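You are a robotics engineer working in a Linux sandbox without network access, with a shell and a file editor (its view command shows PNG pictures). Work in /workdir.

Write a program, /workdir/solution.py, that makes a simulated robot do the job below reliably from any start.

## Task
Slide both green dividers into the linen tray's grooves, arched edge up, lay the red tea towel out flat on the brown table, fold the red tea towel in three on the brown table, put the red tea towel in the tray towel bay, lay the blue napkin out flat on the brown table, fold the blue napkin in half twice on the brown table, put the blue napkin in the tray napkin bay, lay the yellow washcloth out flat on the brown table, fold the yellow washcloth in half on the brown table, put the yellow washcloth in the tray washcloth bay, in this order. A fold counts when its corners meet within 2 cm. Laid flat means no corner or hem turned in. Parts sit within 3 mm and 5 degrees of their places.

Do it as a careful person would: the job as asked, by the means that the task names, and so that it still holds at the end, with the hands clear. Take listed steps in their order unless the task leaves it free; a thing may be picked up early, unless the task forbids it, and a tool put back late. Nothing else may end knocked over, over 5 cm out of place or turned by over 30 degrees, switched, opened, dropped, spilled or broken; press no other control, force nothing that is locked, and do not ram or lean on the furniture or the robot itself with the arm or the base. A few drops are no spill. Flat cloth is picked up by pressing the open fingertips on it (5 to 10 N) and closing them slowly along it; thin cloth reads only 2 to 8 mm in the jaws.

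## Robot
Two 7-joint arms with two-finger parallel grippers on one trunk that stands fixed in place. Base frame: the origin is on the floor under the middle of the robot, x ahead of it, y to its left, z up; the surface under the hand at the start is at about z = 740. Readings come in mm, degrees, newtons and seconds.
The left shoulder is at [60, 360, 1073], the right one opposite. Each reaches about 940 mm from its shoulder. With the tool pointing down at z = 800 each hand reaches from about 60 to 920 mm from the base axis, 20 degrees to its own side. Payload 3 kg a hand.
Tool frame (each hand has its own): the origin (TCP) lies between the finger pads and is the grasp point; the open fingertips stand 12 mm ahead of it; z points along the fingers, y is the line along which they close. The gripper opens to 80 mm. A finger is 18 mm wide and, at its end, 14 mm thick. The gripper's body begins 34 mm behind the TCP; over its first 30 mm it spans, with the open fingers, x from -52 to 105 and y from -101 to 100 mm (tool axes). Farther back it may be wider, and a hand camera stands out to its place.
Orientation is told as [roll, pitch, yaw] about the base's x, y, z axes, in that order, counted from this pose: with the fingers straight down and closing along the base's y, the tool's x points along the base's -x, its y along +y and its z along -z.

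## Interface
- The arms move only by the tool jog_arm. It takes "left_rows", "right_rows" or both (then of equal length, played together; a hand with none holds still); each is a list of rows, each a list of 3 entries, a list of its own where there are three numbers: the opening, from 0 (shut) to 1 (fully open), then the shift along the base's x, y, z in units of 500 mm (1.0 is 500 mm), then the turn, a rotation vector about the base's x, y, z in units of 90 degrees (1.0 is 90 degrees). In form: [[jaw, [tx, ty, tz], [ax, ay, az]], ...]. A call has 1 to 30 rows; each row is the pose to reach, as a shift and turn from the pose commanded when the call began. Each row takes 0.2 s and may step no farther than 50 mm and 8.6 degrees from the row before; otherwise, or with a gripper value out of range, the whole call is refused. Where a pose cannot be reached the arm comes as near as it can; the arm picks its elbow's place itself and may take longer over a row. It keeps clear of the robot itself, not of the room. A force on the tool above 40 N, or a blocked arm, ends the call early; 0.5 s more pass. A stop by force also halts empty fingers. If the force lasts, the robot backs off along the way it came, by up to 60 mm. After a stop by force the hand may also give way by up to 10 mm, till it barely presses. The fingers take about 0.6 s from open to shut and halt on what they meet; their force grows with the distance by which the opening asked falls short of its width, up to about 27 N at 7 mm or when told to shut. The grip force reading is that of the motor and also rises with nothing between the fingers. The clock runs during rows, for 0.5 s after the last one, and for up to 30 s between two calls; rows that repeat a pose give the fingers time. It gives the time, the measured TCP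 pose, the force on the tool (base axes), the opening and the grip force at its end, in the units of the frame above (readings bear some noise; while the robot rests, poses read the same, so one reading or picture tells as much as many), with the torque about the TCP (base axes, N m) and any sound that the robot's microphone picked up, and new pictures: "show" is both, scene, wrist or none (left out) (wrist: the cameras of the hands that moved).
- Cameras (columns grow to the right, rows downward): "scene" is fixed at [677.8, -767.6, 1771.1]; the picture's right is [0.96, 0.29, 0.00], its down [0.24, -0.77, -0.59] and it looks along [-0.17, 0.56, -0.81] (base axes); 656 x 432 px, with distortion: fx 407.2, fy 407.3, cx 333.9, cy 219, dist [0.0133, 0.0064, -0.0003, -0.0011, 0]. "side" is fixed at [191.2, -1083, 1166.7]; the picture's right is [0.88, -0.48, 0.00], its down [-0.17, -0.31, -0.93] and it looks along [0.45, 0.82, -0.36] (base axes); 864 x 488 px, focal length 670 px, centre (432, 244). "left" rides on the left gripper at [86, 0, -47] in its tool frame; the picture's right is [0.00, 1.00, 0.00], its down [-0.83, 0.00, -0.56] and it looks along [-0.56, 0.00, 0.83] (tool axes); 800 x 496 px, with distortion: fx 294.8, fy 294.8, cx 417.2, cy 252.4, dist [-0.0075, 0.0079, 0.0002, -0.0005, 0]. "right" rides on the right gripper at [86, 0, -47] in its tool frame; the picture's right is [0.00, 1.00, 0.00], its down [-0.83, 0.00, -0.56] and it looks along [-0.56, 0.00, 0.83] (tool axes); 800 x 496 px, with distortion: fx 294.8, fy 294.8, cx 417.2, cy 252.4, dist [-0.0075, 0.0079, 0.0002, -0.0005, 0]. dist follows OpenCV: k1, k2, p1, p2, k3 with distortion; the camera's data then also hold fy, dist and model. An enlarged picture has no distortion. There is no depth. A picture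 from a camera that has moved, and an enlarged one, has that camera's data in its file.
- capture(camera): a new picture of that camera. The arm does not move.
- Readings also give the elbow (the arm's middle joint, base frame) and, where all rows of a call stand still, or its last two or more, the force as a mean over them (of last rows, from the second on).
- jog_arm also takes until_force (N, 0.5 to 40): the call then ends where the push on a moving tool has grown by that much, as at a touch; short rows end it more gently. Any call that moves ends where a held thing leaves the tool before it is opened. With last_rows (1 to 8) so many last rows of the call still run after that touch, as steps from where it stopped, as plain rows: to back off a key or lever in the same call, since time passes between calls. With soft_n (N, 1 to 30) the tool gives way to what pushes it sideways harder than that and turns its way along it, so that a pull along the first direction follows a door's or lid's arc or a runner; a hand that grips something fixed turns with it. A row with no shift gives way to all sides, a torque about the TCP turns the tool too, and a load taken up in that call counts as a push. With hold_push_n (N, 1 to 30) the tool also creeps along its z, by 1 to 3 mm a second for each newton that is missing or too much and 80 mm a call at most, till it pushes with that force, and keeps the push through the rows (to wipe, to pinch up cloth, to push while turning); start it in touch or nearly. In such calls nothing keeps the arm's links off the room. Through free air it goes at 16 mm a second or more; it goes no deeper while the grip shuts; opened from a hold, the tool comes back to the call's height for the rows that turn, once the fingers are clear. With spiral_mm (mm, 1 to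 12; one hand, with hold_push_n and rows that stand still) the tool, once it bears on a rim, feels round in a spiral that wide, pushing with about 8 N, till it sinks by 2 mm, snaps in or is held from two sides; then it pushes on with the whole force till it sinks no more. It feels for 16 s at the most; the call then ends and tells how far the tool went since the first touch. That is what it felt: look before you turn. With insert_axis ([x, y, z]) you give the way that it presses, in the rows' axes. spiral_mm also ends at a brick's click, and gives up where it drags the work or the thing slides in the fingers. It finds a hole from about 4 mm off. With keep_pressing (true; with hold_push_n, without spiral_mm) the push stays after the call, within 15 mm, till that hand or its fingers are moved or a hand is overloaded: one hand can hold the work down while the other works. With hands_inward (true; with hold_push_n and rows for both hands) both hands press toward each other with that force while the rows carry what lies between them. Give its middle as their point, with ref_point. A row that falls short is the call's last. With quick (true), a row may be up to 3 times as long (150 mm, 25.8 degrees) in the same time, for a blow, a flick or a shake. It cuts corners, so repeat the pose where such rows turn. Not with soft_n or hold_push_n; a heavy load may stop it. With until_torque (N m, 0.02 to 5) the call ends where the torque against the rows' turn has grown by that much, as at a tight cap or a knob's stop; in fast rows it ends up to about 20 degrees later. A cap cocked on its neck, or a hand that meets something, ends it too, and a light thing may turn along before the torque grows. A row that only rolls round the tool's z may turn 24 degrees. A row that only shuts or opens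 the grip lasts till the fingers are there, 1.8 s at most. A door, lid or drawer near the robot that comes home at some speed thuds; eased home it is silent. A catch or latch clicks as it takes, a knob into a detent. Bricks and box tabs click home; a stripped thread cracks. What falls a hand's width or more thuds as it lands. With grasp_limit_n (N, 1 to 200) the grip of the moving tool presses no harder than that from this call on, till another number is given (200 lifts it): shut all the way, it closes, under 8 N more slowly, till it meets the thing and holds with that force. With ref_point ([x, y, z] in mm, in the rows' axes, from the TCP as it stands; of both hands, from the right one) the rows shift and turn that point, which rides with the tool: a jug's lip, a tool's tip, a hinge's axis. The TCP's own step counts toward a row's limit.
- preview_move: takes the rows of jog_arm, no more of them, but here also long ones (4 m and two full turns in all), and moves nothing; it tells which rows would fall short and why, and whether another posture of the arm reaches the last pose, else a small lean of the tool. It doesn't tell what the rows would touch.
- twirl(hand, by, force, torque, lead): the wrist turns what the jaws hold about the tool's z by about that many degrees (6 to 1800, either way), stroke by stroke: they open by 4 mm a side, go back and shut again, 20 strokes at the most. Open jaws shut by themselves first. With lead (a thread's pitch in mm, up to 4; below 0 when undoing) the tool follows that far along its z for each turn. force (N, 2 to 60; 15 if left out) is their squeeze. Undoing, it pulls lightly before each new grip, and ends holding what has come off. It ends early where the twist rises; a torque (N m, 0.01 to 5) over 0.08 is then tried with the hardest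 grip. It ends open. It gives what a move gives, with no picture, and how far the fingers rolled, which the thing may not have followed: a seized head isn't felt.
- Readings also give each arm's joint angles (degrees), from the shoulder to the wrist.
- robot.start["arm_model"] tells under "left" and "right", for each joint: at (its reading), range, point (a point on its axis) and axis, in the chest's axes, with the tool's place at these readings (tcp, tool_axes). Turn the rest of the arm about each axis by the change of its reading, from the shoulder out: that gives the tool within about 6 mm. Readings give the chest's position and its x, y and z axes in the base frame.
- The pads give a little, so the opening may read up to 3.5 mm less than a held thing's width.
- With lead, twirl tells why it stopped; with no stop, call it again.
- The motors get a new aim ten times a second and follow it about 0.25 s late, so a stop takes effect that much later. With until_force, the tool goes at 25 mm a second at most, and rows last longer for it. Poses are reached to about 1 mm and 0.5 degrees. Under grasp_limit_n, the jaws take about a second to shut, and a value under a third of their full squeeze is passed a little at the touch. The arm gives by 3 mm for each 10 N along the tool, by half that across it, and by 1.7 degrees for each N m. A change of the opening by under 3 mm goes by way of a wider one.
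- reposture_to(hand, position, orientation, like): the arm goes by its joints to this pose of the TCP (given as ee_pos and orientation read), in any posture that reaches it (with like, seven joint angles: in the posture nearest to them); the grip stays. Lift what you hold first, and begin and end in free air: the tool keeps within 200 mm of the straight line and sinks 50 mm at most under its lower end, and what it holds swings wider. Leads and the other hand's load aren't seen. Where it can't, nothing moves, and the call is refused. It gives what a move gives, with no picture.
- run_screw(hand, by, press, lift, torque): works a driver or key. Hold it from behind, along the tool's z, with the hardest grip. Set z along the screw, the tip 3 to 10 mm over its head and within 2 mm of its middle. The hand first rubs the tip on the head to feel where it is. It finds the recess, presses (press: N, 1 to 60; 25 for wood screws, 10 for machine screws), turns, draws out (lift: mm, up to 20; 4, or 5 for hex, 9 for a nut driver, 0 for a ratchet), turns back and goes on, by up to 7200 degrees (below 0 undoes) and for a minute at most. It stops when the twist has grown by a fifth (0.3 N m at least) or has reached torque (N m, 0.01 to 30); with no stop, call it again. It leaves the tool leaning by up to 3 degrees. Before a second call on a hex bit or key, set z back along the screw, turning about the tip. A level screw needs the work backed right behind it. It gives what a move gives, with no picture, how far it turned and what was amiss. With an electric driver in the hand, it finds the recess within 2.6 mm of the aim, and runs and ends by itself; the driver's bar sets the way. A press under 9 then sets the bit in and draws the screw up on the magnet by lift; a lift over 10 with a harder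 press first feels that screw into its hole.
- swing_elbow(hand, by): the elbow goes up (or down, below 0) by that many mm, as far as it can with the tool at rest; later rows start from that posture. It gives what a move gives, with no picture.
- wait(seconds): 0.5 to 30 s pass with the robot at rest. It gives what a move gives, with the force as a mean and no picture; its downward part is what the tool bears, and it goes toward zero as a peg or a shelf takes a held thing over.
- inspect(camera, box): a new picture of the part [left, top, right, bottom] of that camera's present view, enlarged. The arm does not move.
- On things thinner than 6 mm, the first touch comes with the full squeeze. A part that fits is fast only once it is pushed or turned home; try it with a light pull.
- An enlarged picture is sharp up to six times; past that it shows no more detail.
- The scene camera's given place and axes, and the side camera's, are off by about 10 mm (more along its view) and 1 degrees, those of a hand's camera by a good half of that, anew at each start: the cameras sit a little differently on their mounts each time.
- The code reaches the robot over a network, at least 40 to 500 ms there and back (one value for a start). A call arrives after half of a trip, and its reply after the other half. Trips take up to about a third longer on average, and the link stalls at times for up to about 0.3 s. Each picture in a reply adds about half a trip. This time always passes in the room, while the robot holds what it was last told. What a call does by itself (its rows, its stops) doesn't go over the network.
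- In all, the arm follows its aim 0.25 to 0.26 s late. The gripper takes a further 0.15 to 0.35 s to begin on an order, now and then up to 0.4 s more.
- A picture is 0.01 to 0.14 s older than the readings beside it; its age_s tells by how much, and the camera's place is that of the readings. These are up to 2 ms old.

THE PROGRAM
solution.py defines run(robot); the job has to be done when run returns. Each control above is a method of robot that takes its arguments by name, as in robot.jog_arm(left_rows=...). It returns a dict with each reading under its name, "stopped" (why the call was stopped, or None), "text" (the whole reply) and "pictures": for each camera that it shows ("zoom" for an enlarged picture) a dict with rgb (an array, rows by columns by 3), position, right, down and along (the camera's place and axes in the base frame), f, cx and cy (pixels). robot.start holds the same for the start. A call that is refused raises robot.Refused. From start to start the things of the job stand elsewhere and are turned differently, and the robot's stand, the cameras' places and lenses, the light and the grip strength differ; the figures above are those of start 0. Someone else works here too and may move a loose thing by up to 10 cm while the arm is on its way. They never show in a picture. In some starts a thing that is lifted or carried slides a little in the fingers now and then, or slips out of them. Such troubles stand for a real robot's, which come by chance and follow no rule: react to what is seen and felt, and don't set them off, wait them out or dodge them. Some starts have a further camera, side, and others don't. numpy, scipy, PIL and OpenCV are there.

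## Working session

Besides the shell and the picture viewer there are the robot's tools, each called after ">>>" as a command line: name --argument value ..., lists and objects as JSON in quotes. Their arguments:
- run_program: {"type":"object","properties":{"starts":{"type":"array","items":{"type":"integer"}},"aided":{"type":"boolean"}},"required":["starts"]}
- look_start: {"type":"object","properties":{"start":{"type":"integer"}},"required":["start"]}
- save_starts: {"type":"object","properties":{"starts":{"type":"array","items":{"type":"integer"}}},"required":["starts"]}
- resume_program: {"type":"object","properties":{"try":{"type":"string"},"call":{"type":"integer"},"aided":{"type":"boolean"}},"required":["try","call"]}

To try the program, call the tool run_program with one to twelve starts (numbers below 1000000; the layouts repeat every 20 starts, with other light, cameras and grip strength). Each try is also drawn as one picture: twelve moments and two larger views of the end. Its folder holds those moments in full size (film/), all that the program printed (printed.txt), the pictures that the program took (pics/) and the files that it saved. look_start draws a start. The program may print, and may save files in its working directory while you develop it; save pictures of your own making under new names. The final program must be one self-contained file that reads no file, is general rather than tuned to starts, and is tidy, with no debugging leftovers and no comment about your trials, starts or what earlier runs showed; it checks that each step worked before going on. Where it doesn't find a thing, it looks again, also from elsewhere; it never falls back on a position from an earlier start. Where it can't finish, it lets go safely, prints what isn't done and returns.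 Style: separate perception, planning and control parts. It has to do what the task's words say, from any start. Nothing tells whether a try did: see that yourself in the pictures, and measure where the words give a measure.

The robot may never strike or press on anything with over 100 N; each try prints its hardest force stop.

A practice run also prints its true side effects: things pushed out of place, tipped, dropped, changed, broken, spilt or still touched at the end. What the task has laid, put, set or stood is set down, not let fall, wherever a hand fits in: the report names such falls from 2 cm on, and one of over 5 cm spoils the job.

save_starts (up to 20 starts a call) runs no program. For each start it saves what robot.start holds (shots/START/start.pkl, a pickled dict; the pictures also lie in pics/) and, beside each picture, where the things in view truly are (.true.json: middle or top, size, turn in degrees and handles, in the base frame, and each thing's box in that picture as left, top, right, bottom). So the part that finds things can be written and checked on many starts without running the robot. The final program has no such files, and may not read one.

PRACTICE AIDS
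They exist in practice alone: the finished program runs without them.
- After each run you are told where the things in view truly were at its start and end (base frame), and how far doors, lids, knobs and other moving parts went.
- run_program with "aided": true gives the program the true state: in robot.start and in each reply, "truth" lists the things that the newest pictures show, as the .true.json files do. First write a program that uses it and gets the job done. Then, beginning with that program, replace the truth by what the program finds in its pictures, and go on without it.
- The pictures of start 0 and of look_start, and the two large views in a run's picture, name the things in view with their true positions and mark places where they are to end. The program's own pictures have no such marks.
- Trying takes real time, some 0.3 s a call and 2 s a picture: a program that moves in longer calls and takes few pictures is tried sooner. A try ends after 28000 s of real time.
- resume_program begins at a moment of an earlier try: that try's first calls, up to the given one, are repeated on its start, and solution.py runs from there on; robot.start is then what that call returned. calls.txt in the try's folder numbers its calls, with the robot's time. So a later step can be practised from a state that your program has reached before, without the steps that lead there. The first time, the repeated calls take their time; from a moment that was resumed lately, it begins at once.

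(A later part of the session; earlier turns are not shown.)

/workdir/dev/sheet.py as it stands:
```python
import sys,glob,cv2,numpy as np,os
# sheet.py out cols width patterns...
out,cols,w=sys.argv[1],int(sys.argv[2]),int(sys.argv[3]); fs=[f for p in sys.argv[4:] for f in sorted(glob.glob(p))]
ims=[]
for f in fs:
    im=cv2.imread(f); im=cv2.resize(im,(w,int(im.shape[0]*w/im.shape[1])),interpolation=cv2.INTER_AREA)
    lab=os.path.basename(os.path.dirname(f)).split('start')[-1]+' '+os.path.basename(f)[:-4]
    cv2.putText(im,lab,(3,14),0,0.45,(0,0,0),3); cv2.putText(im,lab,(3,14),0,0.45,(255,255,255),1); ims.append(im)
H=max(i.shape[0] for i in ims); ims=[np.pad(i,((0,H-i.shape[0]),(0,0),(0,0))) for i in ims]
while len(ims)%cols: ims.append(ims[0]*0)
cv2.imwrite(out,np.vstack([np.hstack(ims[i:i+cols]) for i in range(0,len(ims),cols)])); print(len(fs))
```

View /workdir/v/a.png

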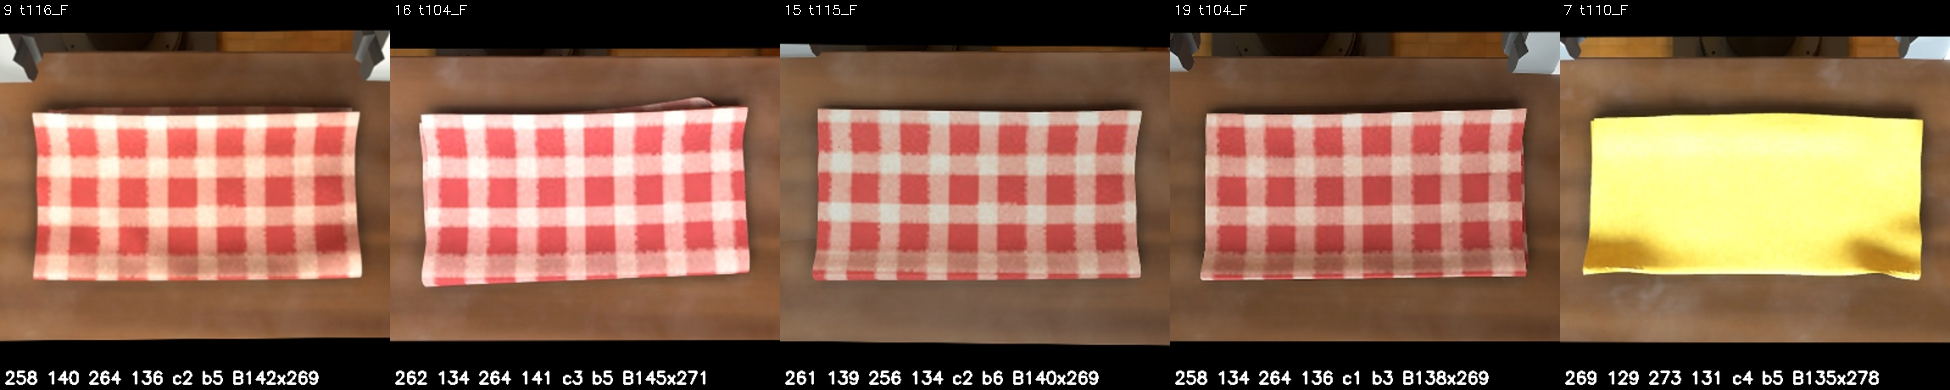

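View /workdir/v/b.png

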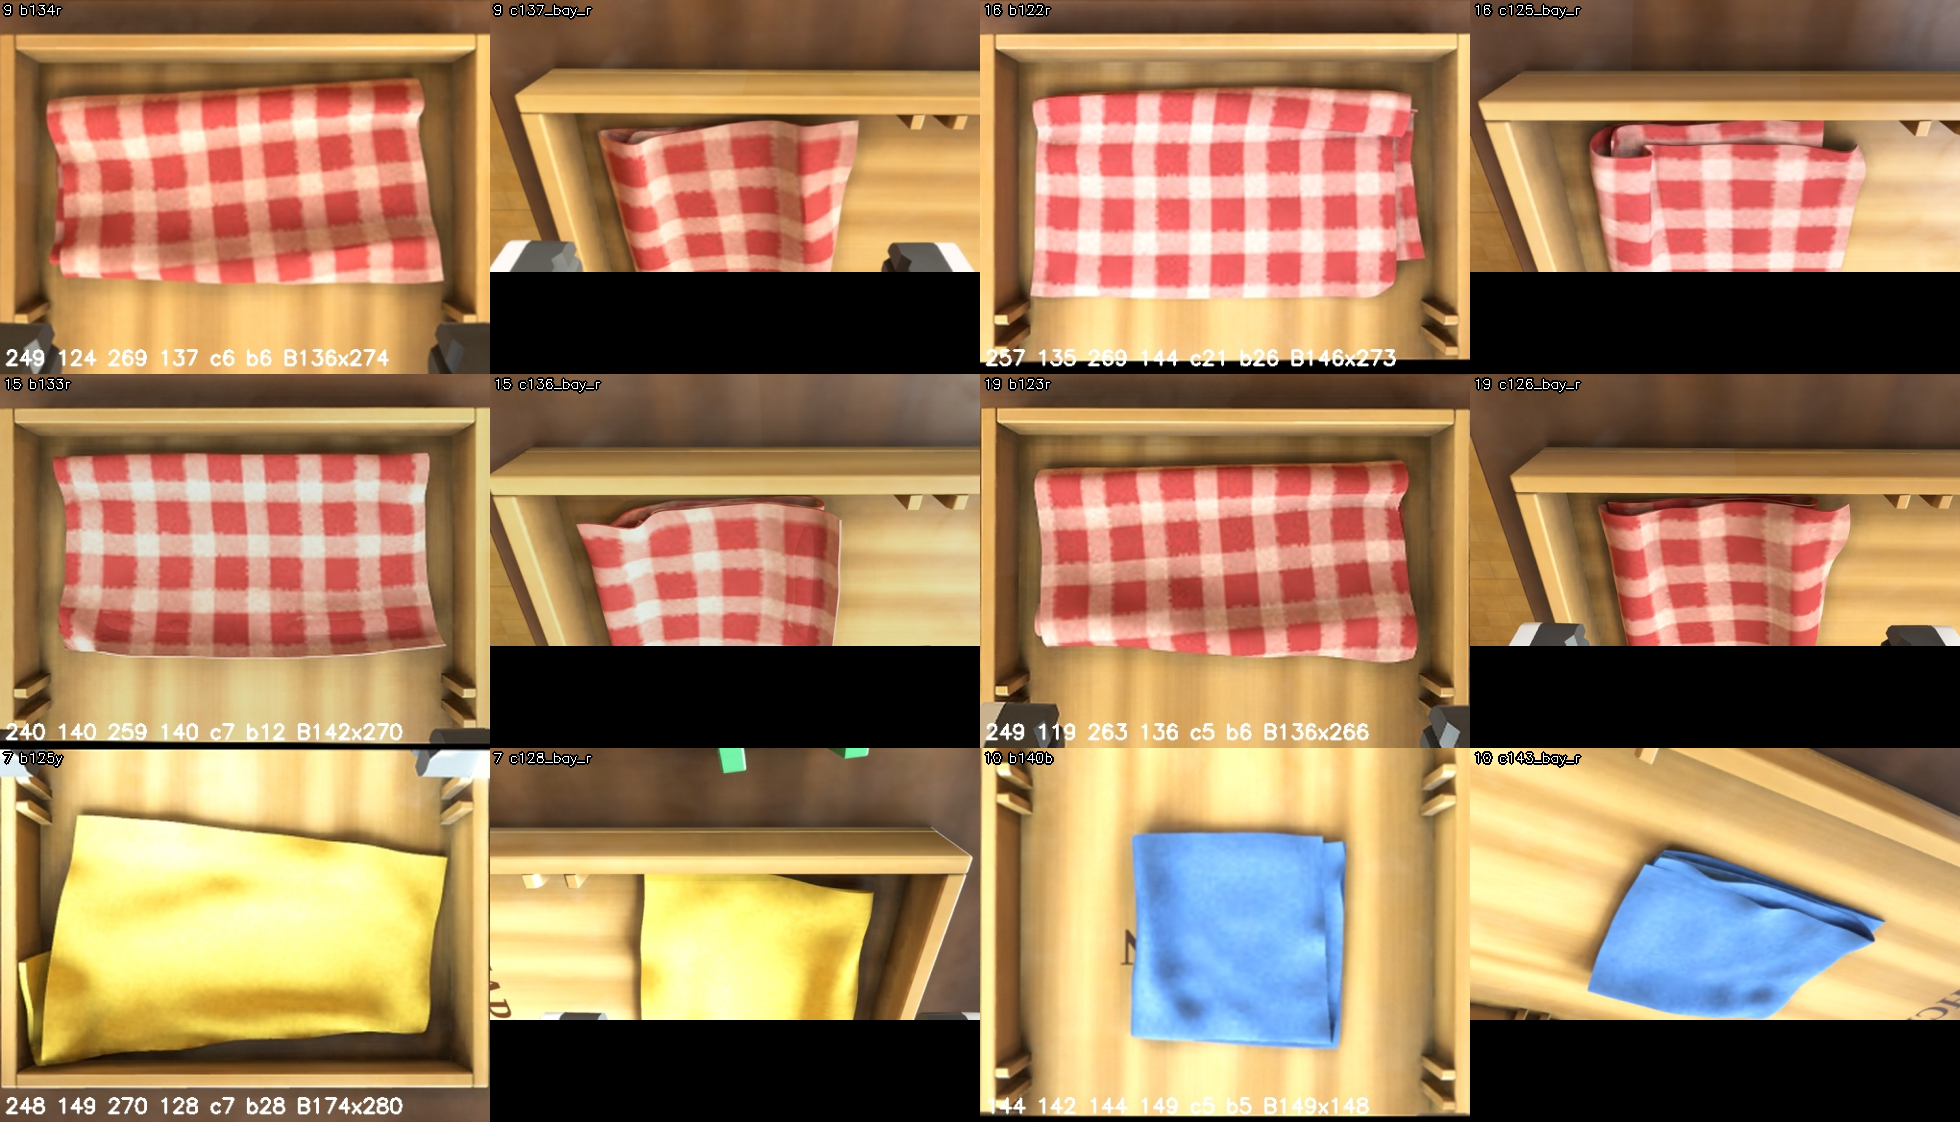

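```bash
cd /workdir; ls runs/031_start9/f* runs/031_start7/f* | xargs -n1 basename | tr '\n' ' '; F=""; for s in 9 19 15; do d=runs/031_start$s; F="$F $(ls $d/c*_F_r.jpg) $(ls $d/f*layleg_l.jpg) $(ls $d/f*bacopen_l.jpg) $(ls $d/f*dralaid_l.jpg) $(ls $d/f*layleg_r.jpg) $(ls $d/f*bacopen_r.jpg)"; done; d=runs/031_start7; F="$F $(ls $d/c*_F_r.jpg) $(ls $d/f*layleg_r.jpg)";  python3 dev/sheet.py v/a.png 5 400 $F; awk '/NOTE top/{f=1} f' runs/031_start9/log.txt | grep -E "press<|carry" | sed -E 's/ J\[[^]]*\] E\[[^]]*\]//g' | cut -c1-220;  awk '/NOTE top/{f=1} f' runs/031_start7/log.txt | grep -E "press<|carry" | sed -E 's/ J\[[^]]*\] E\[[^]]*\]//g' | cut -c1-220
```

```text
f096_shut_l.jpg f096_shut_r.jpg f098_drahang_l.jpg f098_drahang_r.jpg f099_dralaid_l.jpg f099_dralaid_r.jpg f117_layleg_r.jpg f118_layleg_r.jpg f119_layleg_r.jpg film.png f101_shut_l.jpg f101_shut_r.jpg f103_drahang_l.jpg f103_drahang_r.jpg f105_dralaid_l.jpg f105_dralaid_r.jpg f124_layleg_l.jpg f124_layleg_r.jpg f126_layleg_l.jpg f126_layleg_r.jpg f127_layleg_l.jpg f127_layleg_r.jpg f128_bacopen_l.jpg f128_bacopen_r.jpg film.png film: 00_0s.png 01_25s.png 02_48s.png 03_65s.png 04_88s.png 05_110s.png 06_147s.png 07_178s.png 08_217s.png 09_257s.png 10_304s.png 11_340s.png film: 00_0s.png 01_25s.png 02_52s.png 03_81s.png 04_100s.png 05_121s.png 06_157s.png 07_199s.png 08_243s.png 09_307s.png 10_364s.png 11_420s.png 34
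[123] press<pinch t=383.4 hold inse  l:[439.5,293.1,756.6][-4.7,15.8,-91.0] F[-1.3  0.5  9.2] w4.0 g42.6 r:[442.1,56.4,755.2][4.3,-0.4,90.3] F[1.1 0.8 8.4] w4.2 g12.7
[124] carry<lay_in t=386.4  l:[379.6,301.8,941.1][-0.1,0.1,-89.6] F[ 0.4 -8.9 -0.3] w4.1 g43.1 r:[381.0,54.7,939.6][-0.2,0.1,90.8] F[0.6 8.8 0.5] w4.1 g11.7
[125] carry<lay_in t=394.1  l:[515.5,-354.9,863.0][9.8,-15.1,-91.1] F[-0.1 -7.8 -0.7] w4.1 g42.9 r:[517.1,-602.4,863.7][0.1,0.1,90.3] F[-0.8  7.2  0.6] w4.1 g11.6
[126] carry<lay_in t=395.0  l:[515.4,-355.1,863.2][9.9,-15.1,-91.1] F[ 0.4 -6.5 -0.3] w4.1 g43.3 r:[517.0,-602.5,863.7][0.0,0.1,90.3] F[-0.1  5.6 -0.6] w4.1 g12.1
[127] carry<lay_in t=398.6  l:[407.2,-356.3,776.7][1.9,-3.9,-90.1] F[ 0.5 -6.5  2.1] w4.1 g42.5 r:[407.0,-604.3,773.8][0.1,-0.2,89.9] F[1.1 6.7 0.9] w4.1 g10.9
[116] press<pinch t=303.6 hold inse  r:[414.8,113.8,758.6][-0.1,-0.2,-1.7] F[ 1.3 -1.5  8.1] w6.7 g15.7
[117] carry<lay_in t=307.6  r:[407.9,-48.7,1072.8][0.0,0.3,-1.6] F[-0.9  0.  -0.4] w4.6 g32.6
[118] carry<lay_in t=314.1  r:[817.4,-654.3,1072.9][-4.7,-12.9,0.3] F[-0.4 -0.1 -1.7] w4.3 g33.1
[119] carry<lay_in t=320.3  r:[816.6,-387.0,777.1][-0.1,-0.4,0.3] F[-0.3 -0.3  1. ] w4.3 g32.5
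```

View /workdir/v/a.png

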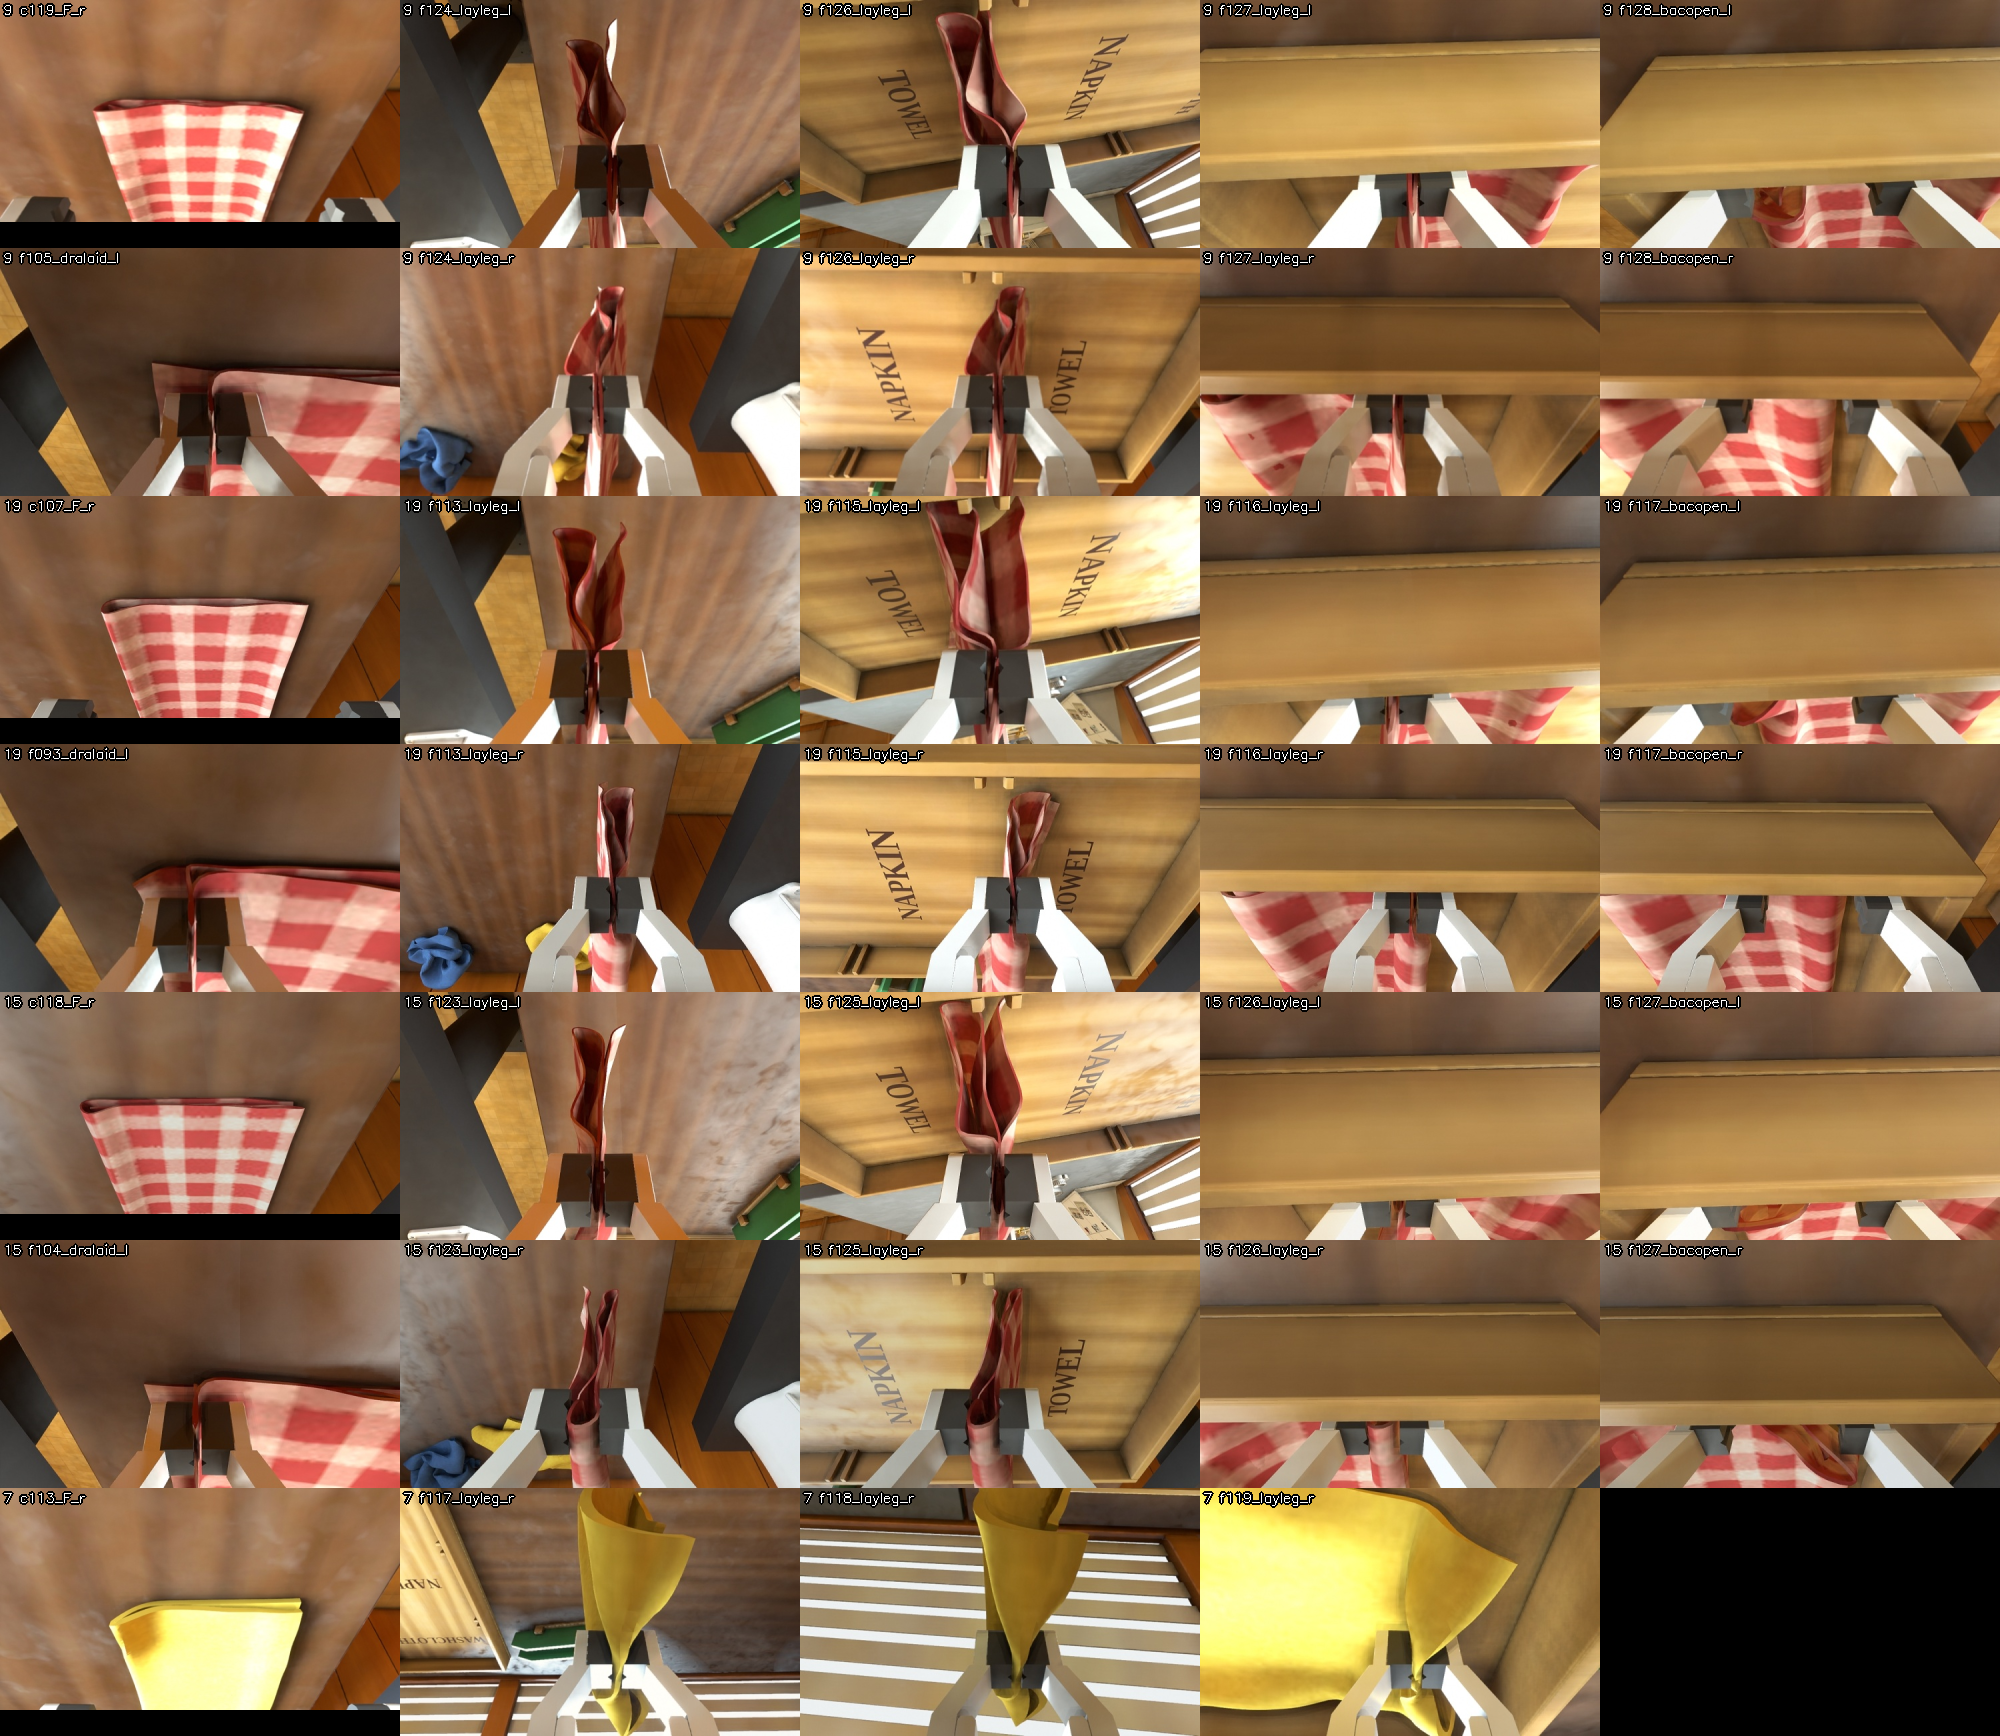

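```bash
cd /workdir; for d in runs/0{18,19,20,21,22,23,24,25}_start*; do [ -f $d/log.txt ] && grep -q "BAY yellow [0-9]" $d/log.txt && { echo $d; grep -E "LOOK yellow|PINCH make_stow|BAY yellow [0-9]|carry<lay_in" $d/log.txt | grep -B5 "BAY yellow" | sed -E 's/ J\[[^]]*\] E\[[^]]*\]//g' | cut -c1-140; }; done; grep -n "STACK_NIP\|WASHCLOTH\| W\b" dev/x[6-9].py dev/x10.py | cut -c1-220
```

```text
runs/019_start6
   LOOK yellow area 0.538 sides [264, 137, 263, 136] cut [5. 0. 3. 3.] bulge 6 at [407.9  -3.8]
   PINCH make_stow True [3.6]
[189] carry<lay_in t=456.7  r:[411.6,-44.1,1085.2][0.1,0.4,3.1] F[ 0.7  1.  -0.2] w3.3
[192] carry<lay_in t=463.2  r:[817.0,-657.5,1087.2][-5.9,-14.9,1.0] F[ 0.8  0.4 -0.4] w3.2
[193] carry<lay_in t=469.9  r:[817.2,-378.5,776.8][-0.2,-0.2,0.4] F[-0.6  0.8  0.6] w3.2
NOTE BAY yellow 250 220 297 83 c34 b35 [ 625.6 -479.3] 0.6
--
   LOOK yellow area 0.541 sides [273, 133, 273, 132] cut [6. 1. 1. 5.] bulge 7 at [410.7  -1.4]
   PINCH make_stow True [8.3]
[299] carry<lay_in t=757.8  r:[416.5,-49.0,1081.4][0.1,0.1,0.3] F[-0.2  0.7 -0.8] w7.3
[302] carry<lay_in t=764.4  r:[819.2,-652.8,1081.8][-5.8,-15.0,1.1] F[ 0.6 -0.2 -0.2] w7.3
[303] carry<lay_in t=770.6  r:[814.6,-383.4,777.3][-0.2,0.0,1.0] F[-0.3 -0.5  1.1] w7.3
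NOTE BAY yellow 267 132 269 128 c10 b9 [ 625.8 -479.3] 0.6
runs/019_start7
   LOOK yellow area 0.369 sides [277, 154, 274, 36] cut [35.  4.  6.  9.] bulge 47 at [439.4 120. ]
   LOOK yellow area 0.587 sides [194, 255, 112, 309] cut [ 0. 14.  1. 35.] bulge 34 at [452.2 140.7]
   LOOK yellow area 0.622 sides [252, 112, 312, 203] cut [ 8.  0. 27.  1.] bulge 32 at [561.  132.1]
   LOOK yellow area 1.010 sides [272, 253, 262, 253] cut [7. 5. 0. 3.] bulge 9 at [482.8 145.1]
   LOOK yellow area 0.526 sides [274, 129, 270, 130] cut [7. 3. 3. 3.] bulge 6 at [405.5  -2.1]
NOTE BAY yellow 48 67 40 76 c8 b8 [ 624.9 -479.5] 0.0
   PINCH make_stow True [3.9]
[208] carry<lay_in t=498.3  r:[400.5,-45.3,1092.5][-0.3,0.2,-2.0] F[ 0.2  0.3 -1. ] w3.9
[211] carry<lay_in t=504.8  r:[815.3,-656.2,1095.5][-5.6,-14.9,0.5] F[ 0.2 -0.5  0. ] w3.9
[212] carry<lay_in t=511.4  r:[817.2,-373.3,775.9][-0.1,-0.1,0.2] F[ 0.6 -0.1 -0.5] w3.9
NOTE BAY yellow 240 249 344 94 c63 b31 [ 625.6 -474.2] 0.8
dev/x6.py:10:PLAN={0:[(TOWEL,'F F SD'),(WASHCLOTH,'F SF')],1:[(TOWEL,'F F SF'),(WASHCLOTH,'F SD')],2:[(TOWEL,'F F SB'),(WASHCLOTH,'F SB')],
dev/x6.py:12:      5:[(NAPKIN,'F FD SF'),(WASHCLOTH,'F TlB TrG SD')],6:[(NAPKIN,'F FF SD'),(WASHCLOTH,'F SF')],7:[(NAPKIN,'F FS SB'),(WASHCLOTH,'F SH')],8:[(NAPKIN,'F FE SE'),(WASHCLOTH,'F SD')],
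dev/x6.py:13:      9:[(NAPKIN,'F TfA TlC TfG TrD FD TnD TnB SH')],10:[(NAPKIN,'F TfB TlS TfE TrF FH TnF TnG SD')],11:[(WASHCLOTH,'F TlA TrC TlD SD'),(NAPKIN,'F TfC TlG TfH FF TnH SF')]}
dev/x8.py:43:        if c is W:
dev/x8.py:44:            count.append(0); k=(key//2+len(count))%2; LAST['var']=('H46','L32')[k]; NIPS[c.name]=(STACK_NIP,Nip(32,44,0,8))[k]; return ms(s,c,o)
```

```bash
cd /workdir; for d in runs/0{20,21,22,23,24,25}_start*; do [ -f $d/log.txt ] && awk -v d=$d '/LOOK/{c=$2} c=="yellow" && /PINCH make_stow/{p=$0;w=""} p&&/carry</{w=$0; sub(/.* w/,"w",w); sub(/ .*/,"",w)} p&&/BAY/{print d,p,w,substr($0,1,70);p=""}' $d/log.txt; done; sed -n 1,9p dev/x6.py | cut -c1-400; for d in runs/018_start*; do grep -h "NOTE" $d/log.txt | grep -i "yellow\|wash" | cut -c1-120; done | head -30
```

```text
def NIPS(c,layers):
    return dict(A=Nip(28,40,.5,0,5),B=Nip(28,40,.5,0,12),C=Nip(28,40,.5,0,24),G=Nip(55,70,.5,0,9),S=Nip(17,35,0,0,8),D=Nip(0,35,0,0,7),E=Nip(0,35,0,0,20),
                F=Nip(0,35,0,layers*c.thick-0.3,7),H=Nip(16,50,.5,0,9))
def wide(arms,hands,tag):
    for h in hands:
        p=SPY[0].r.inspect(camera=h,box=[167,168,667,478])['pictures']['zoom']
        cv2.imwrite(f'f{SPY[0].n:03d}_{tag}_{h[0]}.jpg',cv2.resize(p['rgb'][:,:,::-1],(500,310),interpolation=cv2.INTER_AREA))
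WAY=dict(n=(-1,0),f=(1,0),l=(0,1),r=(0,-1))
# per start: cloth, steps.  Tw? = trial at a side with a nip, F? = next fold, S? = stow
```

```bash
cd /workdir; grep -l "BAY yellow\|bay yellow" runs/*/log.txt | tr '\n' ' '; ls runs/*/b*y*.jpg 2>/dev/null | tr '\n' ' '; for d in runs/020_start*; do python3 dev/ev.py 020 ${d##*start} | grep -oE "^[0-9]+:|y[0-9]+ (\{[^}]*\} )*G[X]?\[[0-9.,]*\][^{]*(\{[^}]*\})?" | tr '\n' ' '; echo; done
```

```text
runs/010_start0/log.txt runs/010_start10/log.txt runs/010_start2/log.txt runs/010_start3/log.txt runs/010_start4/log.txt runs/010_start5/log.txt runs/010_start6/log.txt runs/010_start7/log.txt runs/010_start9/log.txt runs/013_start10/log.txt runs/013_start11/log.txt runs/015_start0/log.txt runs/015_start11/log.txt runs/015_start5/log.txt runs/015_start7/log.txt runs/017_start10/log.txt runs/017_start11/log.txt runs/017_start7/log.txt runs/017_start9/log.txt runs/019_start6/log.txt runs/019_start7/log.txt runs/031_start7/log.txt runs/010_start0/b517y.jpg runs/010_start10/b201y.jpg runs/010_start2/b119y.jpg runs/010_start3/b407y.jpg runs/010_start4/b222y.jpg runs/010_start5/b154y.jpg runs/010_start6/b393y.jpg runs/010_start7/b230y.jpg runs/010_start9/b509y.jpg runs/013_start10/b218y.jpg runs/013_start11/b210y.jpg runs/015_start0/b252ySF.jpg runs/015_start11/b179ySD.jpg runs/015_start5/b288ySD.jpg runs/015_start7/b241ySH.jpg runs/017_start10/b187yE46.jpg runs/017_start11/b163yE60.jpg runs/017_start7/b283yE60.jpg runs/017_start9/b192yE46.jpg runs/019_start6/b199y.jpg runs/019_start6/b309y.jpg runs/019_start7/b204y.jpg runs/019_start7/b218y.jpg runs/031_start7/b125y.jpg Traceback (most recent call last):
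  File "/workdir/dev/ev.py", line 4, in <module>
    out=[];t=0; txt=open(f'/workdir/runs/{r}_start{s}/log.txt').read()
                    ~~~~^^^^^^^^^^^^^^^^^^^^^^^^^^^^^^^^^^^^^^^
FileNotFoundError: [Errno 2] No such file or directory: '/workdir/runs/020_start0/log.txt'
```

```bash
cd /workdir; for f in $(grep -l "BAY yellow" runs/01[357]*/log.txt); do awk -v d=$f '/PINCH/{p=$0;w=""} /carry</{w=$0; sub(/.* w/,"w",w); sub(/ .*/,"",w)} /BAY yellow/&&!/None/{print d,p,w,substr($0,1,60)}' $f; done; grep -n "E46\|E60\|Nip" dev/x7.py dev/x8.py | cut -c1-250; python3 dev/sheet.py v/a.png 5 320 runs/01[3579]*/b*y*.jpg
```

```text
dev/x7.py:13:H46,H60=Nip(16,50,.5,0,9),Nip(30,64,.5,0,9)
dev/x7.py:15:PLAN={0:[(T,'A46'),(N,'M3 46'),(W,'E46')],1:[(T,'A60'),(N,'M8 60'),(W,'E60')],2:[(T,'E46'),(N,'MS 46'),(W,'E46')],3:[(T,'E60'),(N,'R 60'),(W,'E60')],4:[(T,'A46'),(N,'R 46'),(W,'E46')],
dev/x7.py:16:      5:[(N,'MS 60'),(W,'E46'),(T,'E46')],6:[(N,'M3 60'),(W,'E60'),(T,'A60')],7:[(N,'M8 46'),(W,'E60'),(T,'E60')],8:[(N,'R 46'),(T,'E46'),(W,'E46')],
dev/x7.py:17:      9:[(W,'E46'),(N,'MS 46'),(T,'A46')],10:[(W,'E46'),(N,'M3 46'),(T,'E46')],11:[(W,'E60'),(T,'A60'),(N,'R 60')]}
dev/x7.py:47:            ok=H.pinch(N,{'left':grips['left']},Nip(w/2,w,.5,0,8),2); wide(arms,['right'],'Mhalf')
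dev/x7.py:49:        else: ok=H.pinch(N,grips,Nip(w/2,w,.5,0,int(kind[1:])),2)
dev/x8.py:44:            count.append(0); k=(key//2+len(count))%2; LAST['var']=('H46','L32')[k]; NIPS[c.name]=(STACK_NIP,Nip(32,44,0,8))[k]; return ms(s,c,o)
dev/x8.py:45:        b=(14,18,22,28)[count[0]%4]; count[0]+=1; LAST['var']='L%d'%b; NIPS[c.name]=Nip(b,b+12,0,7)
14
```

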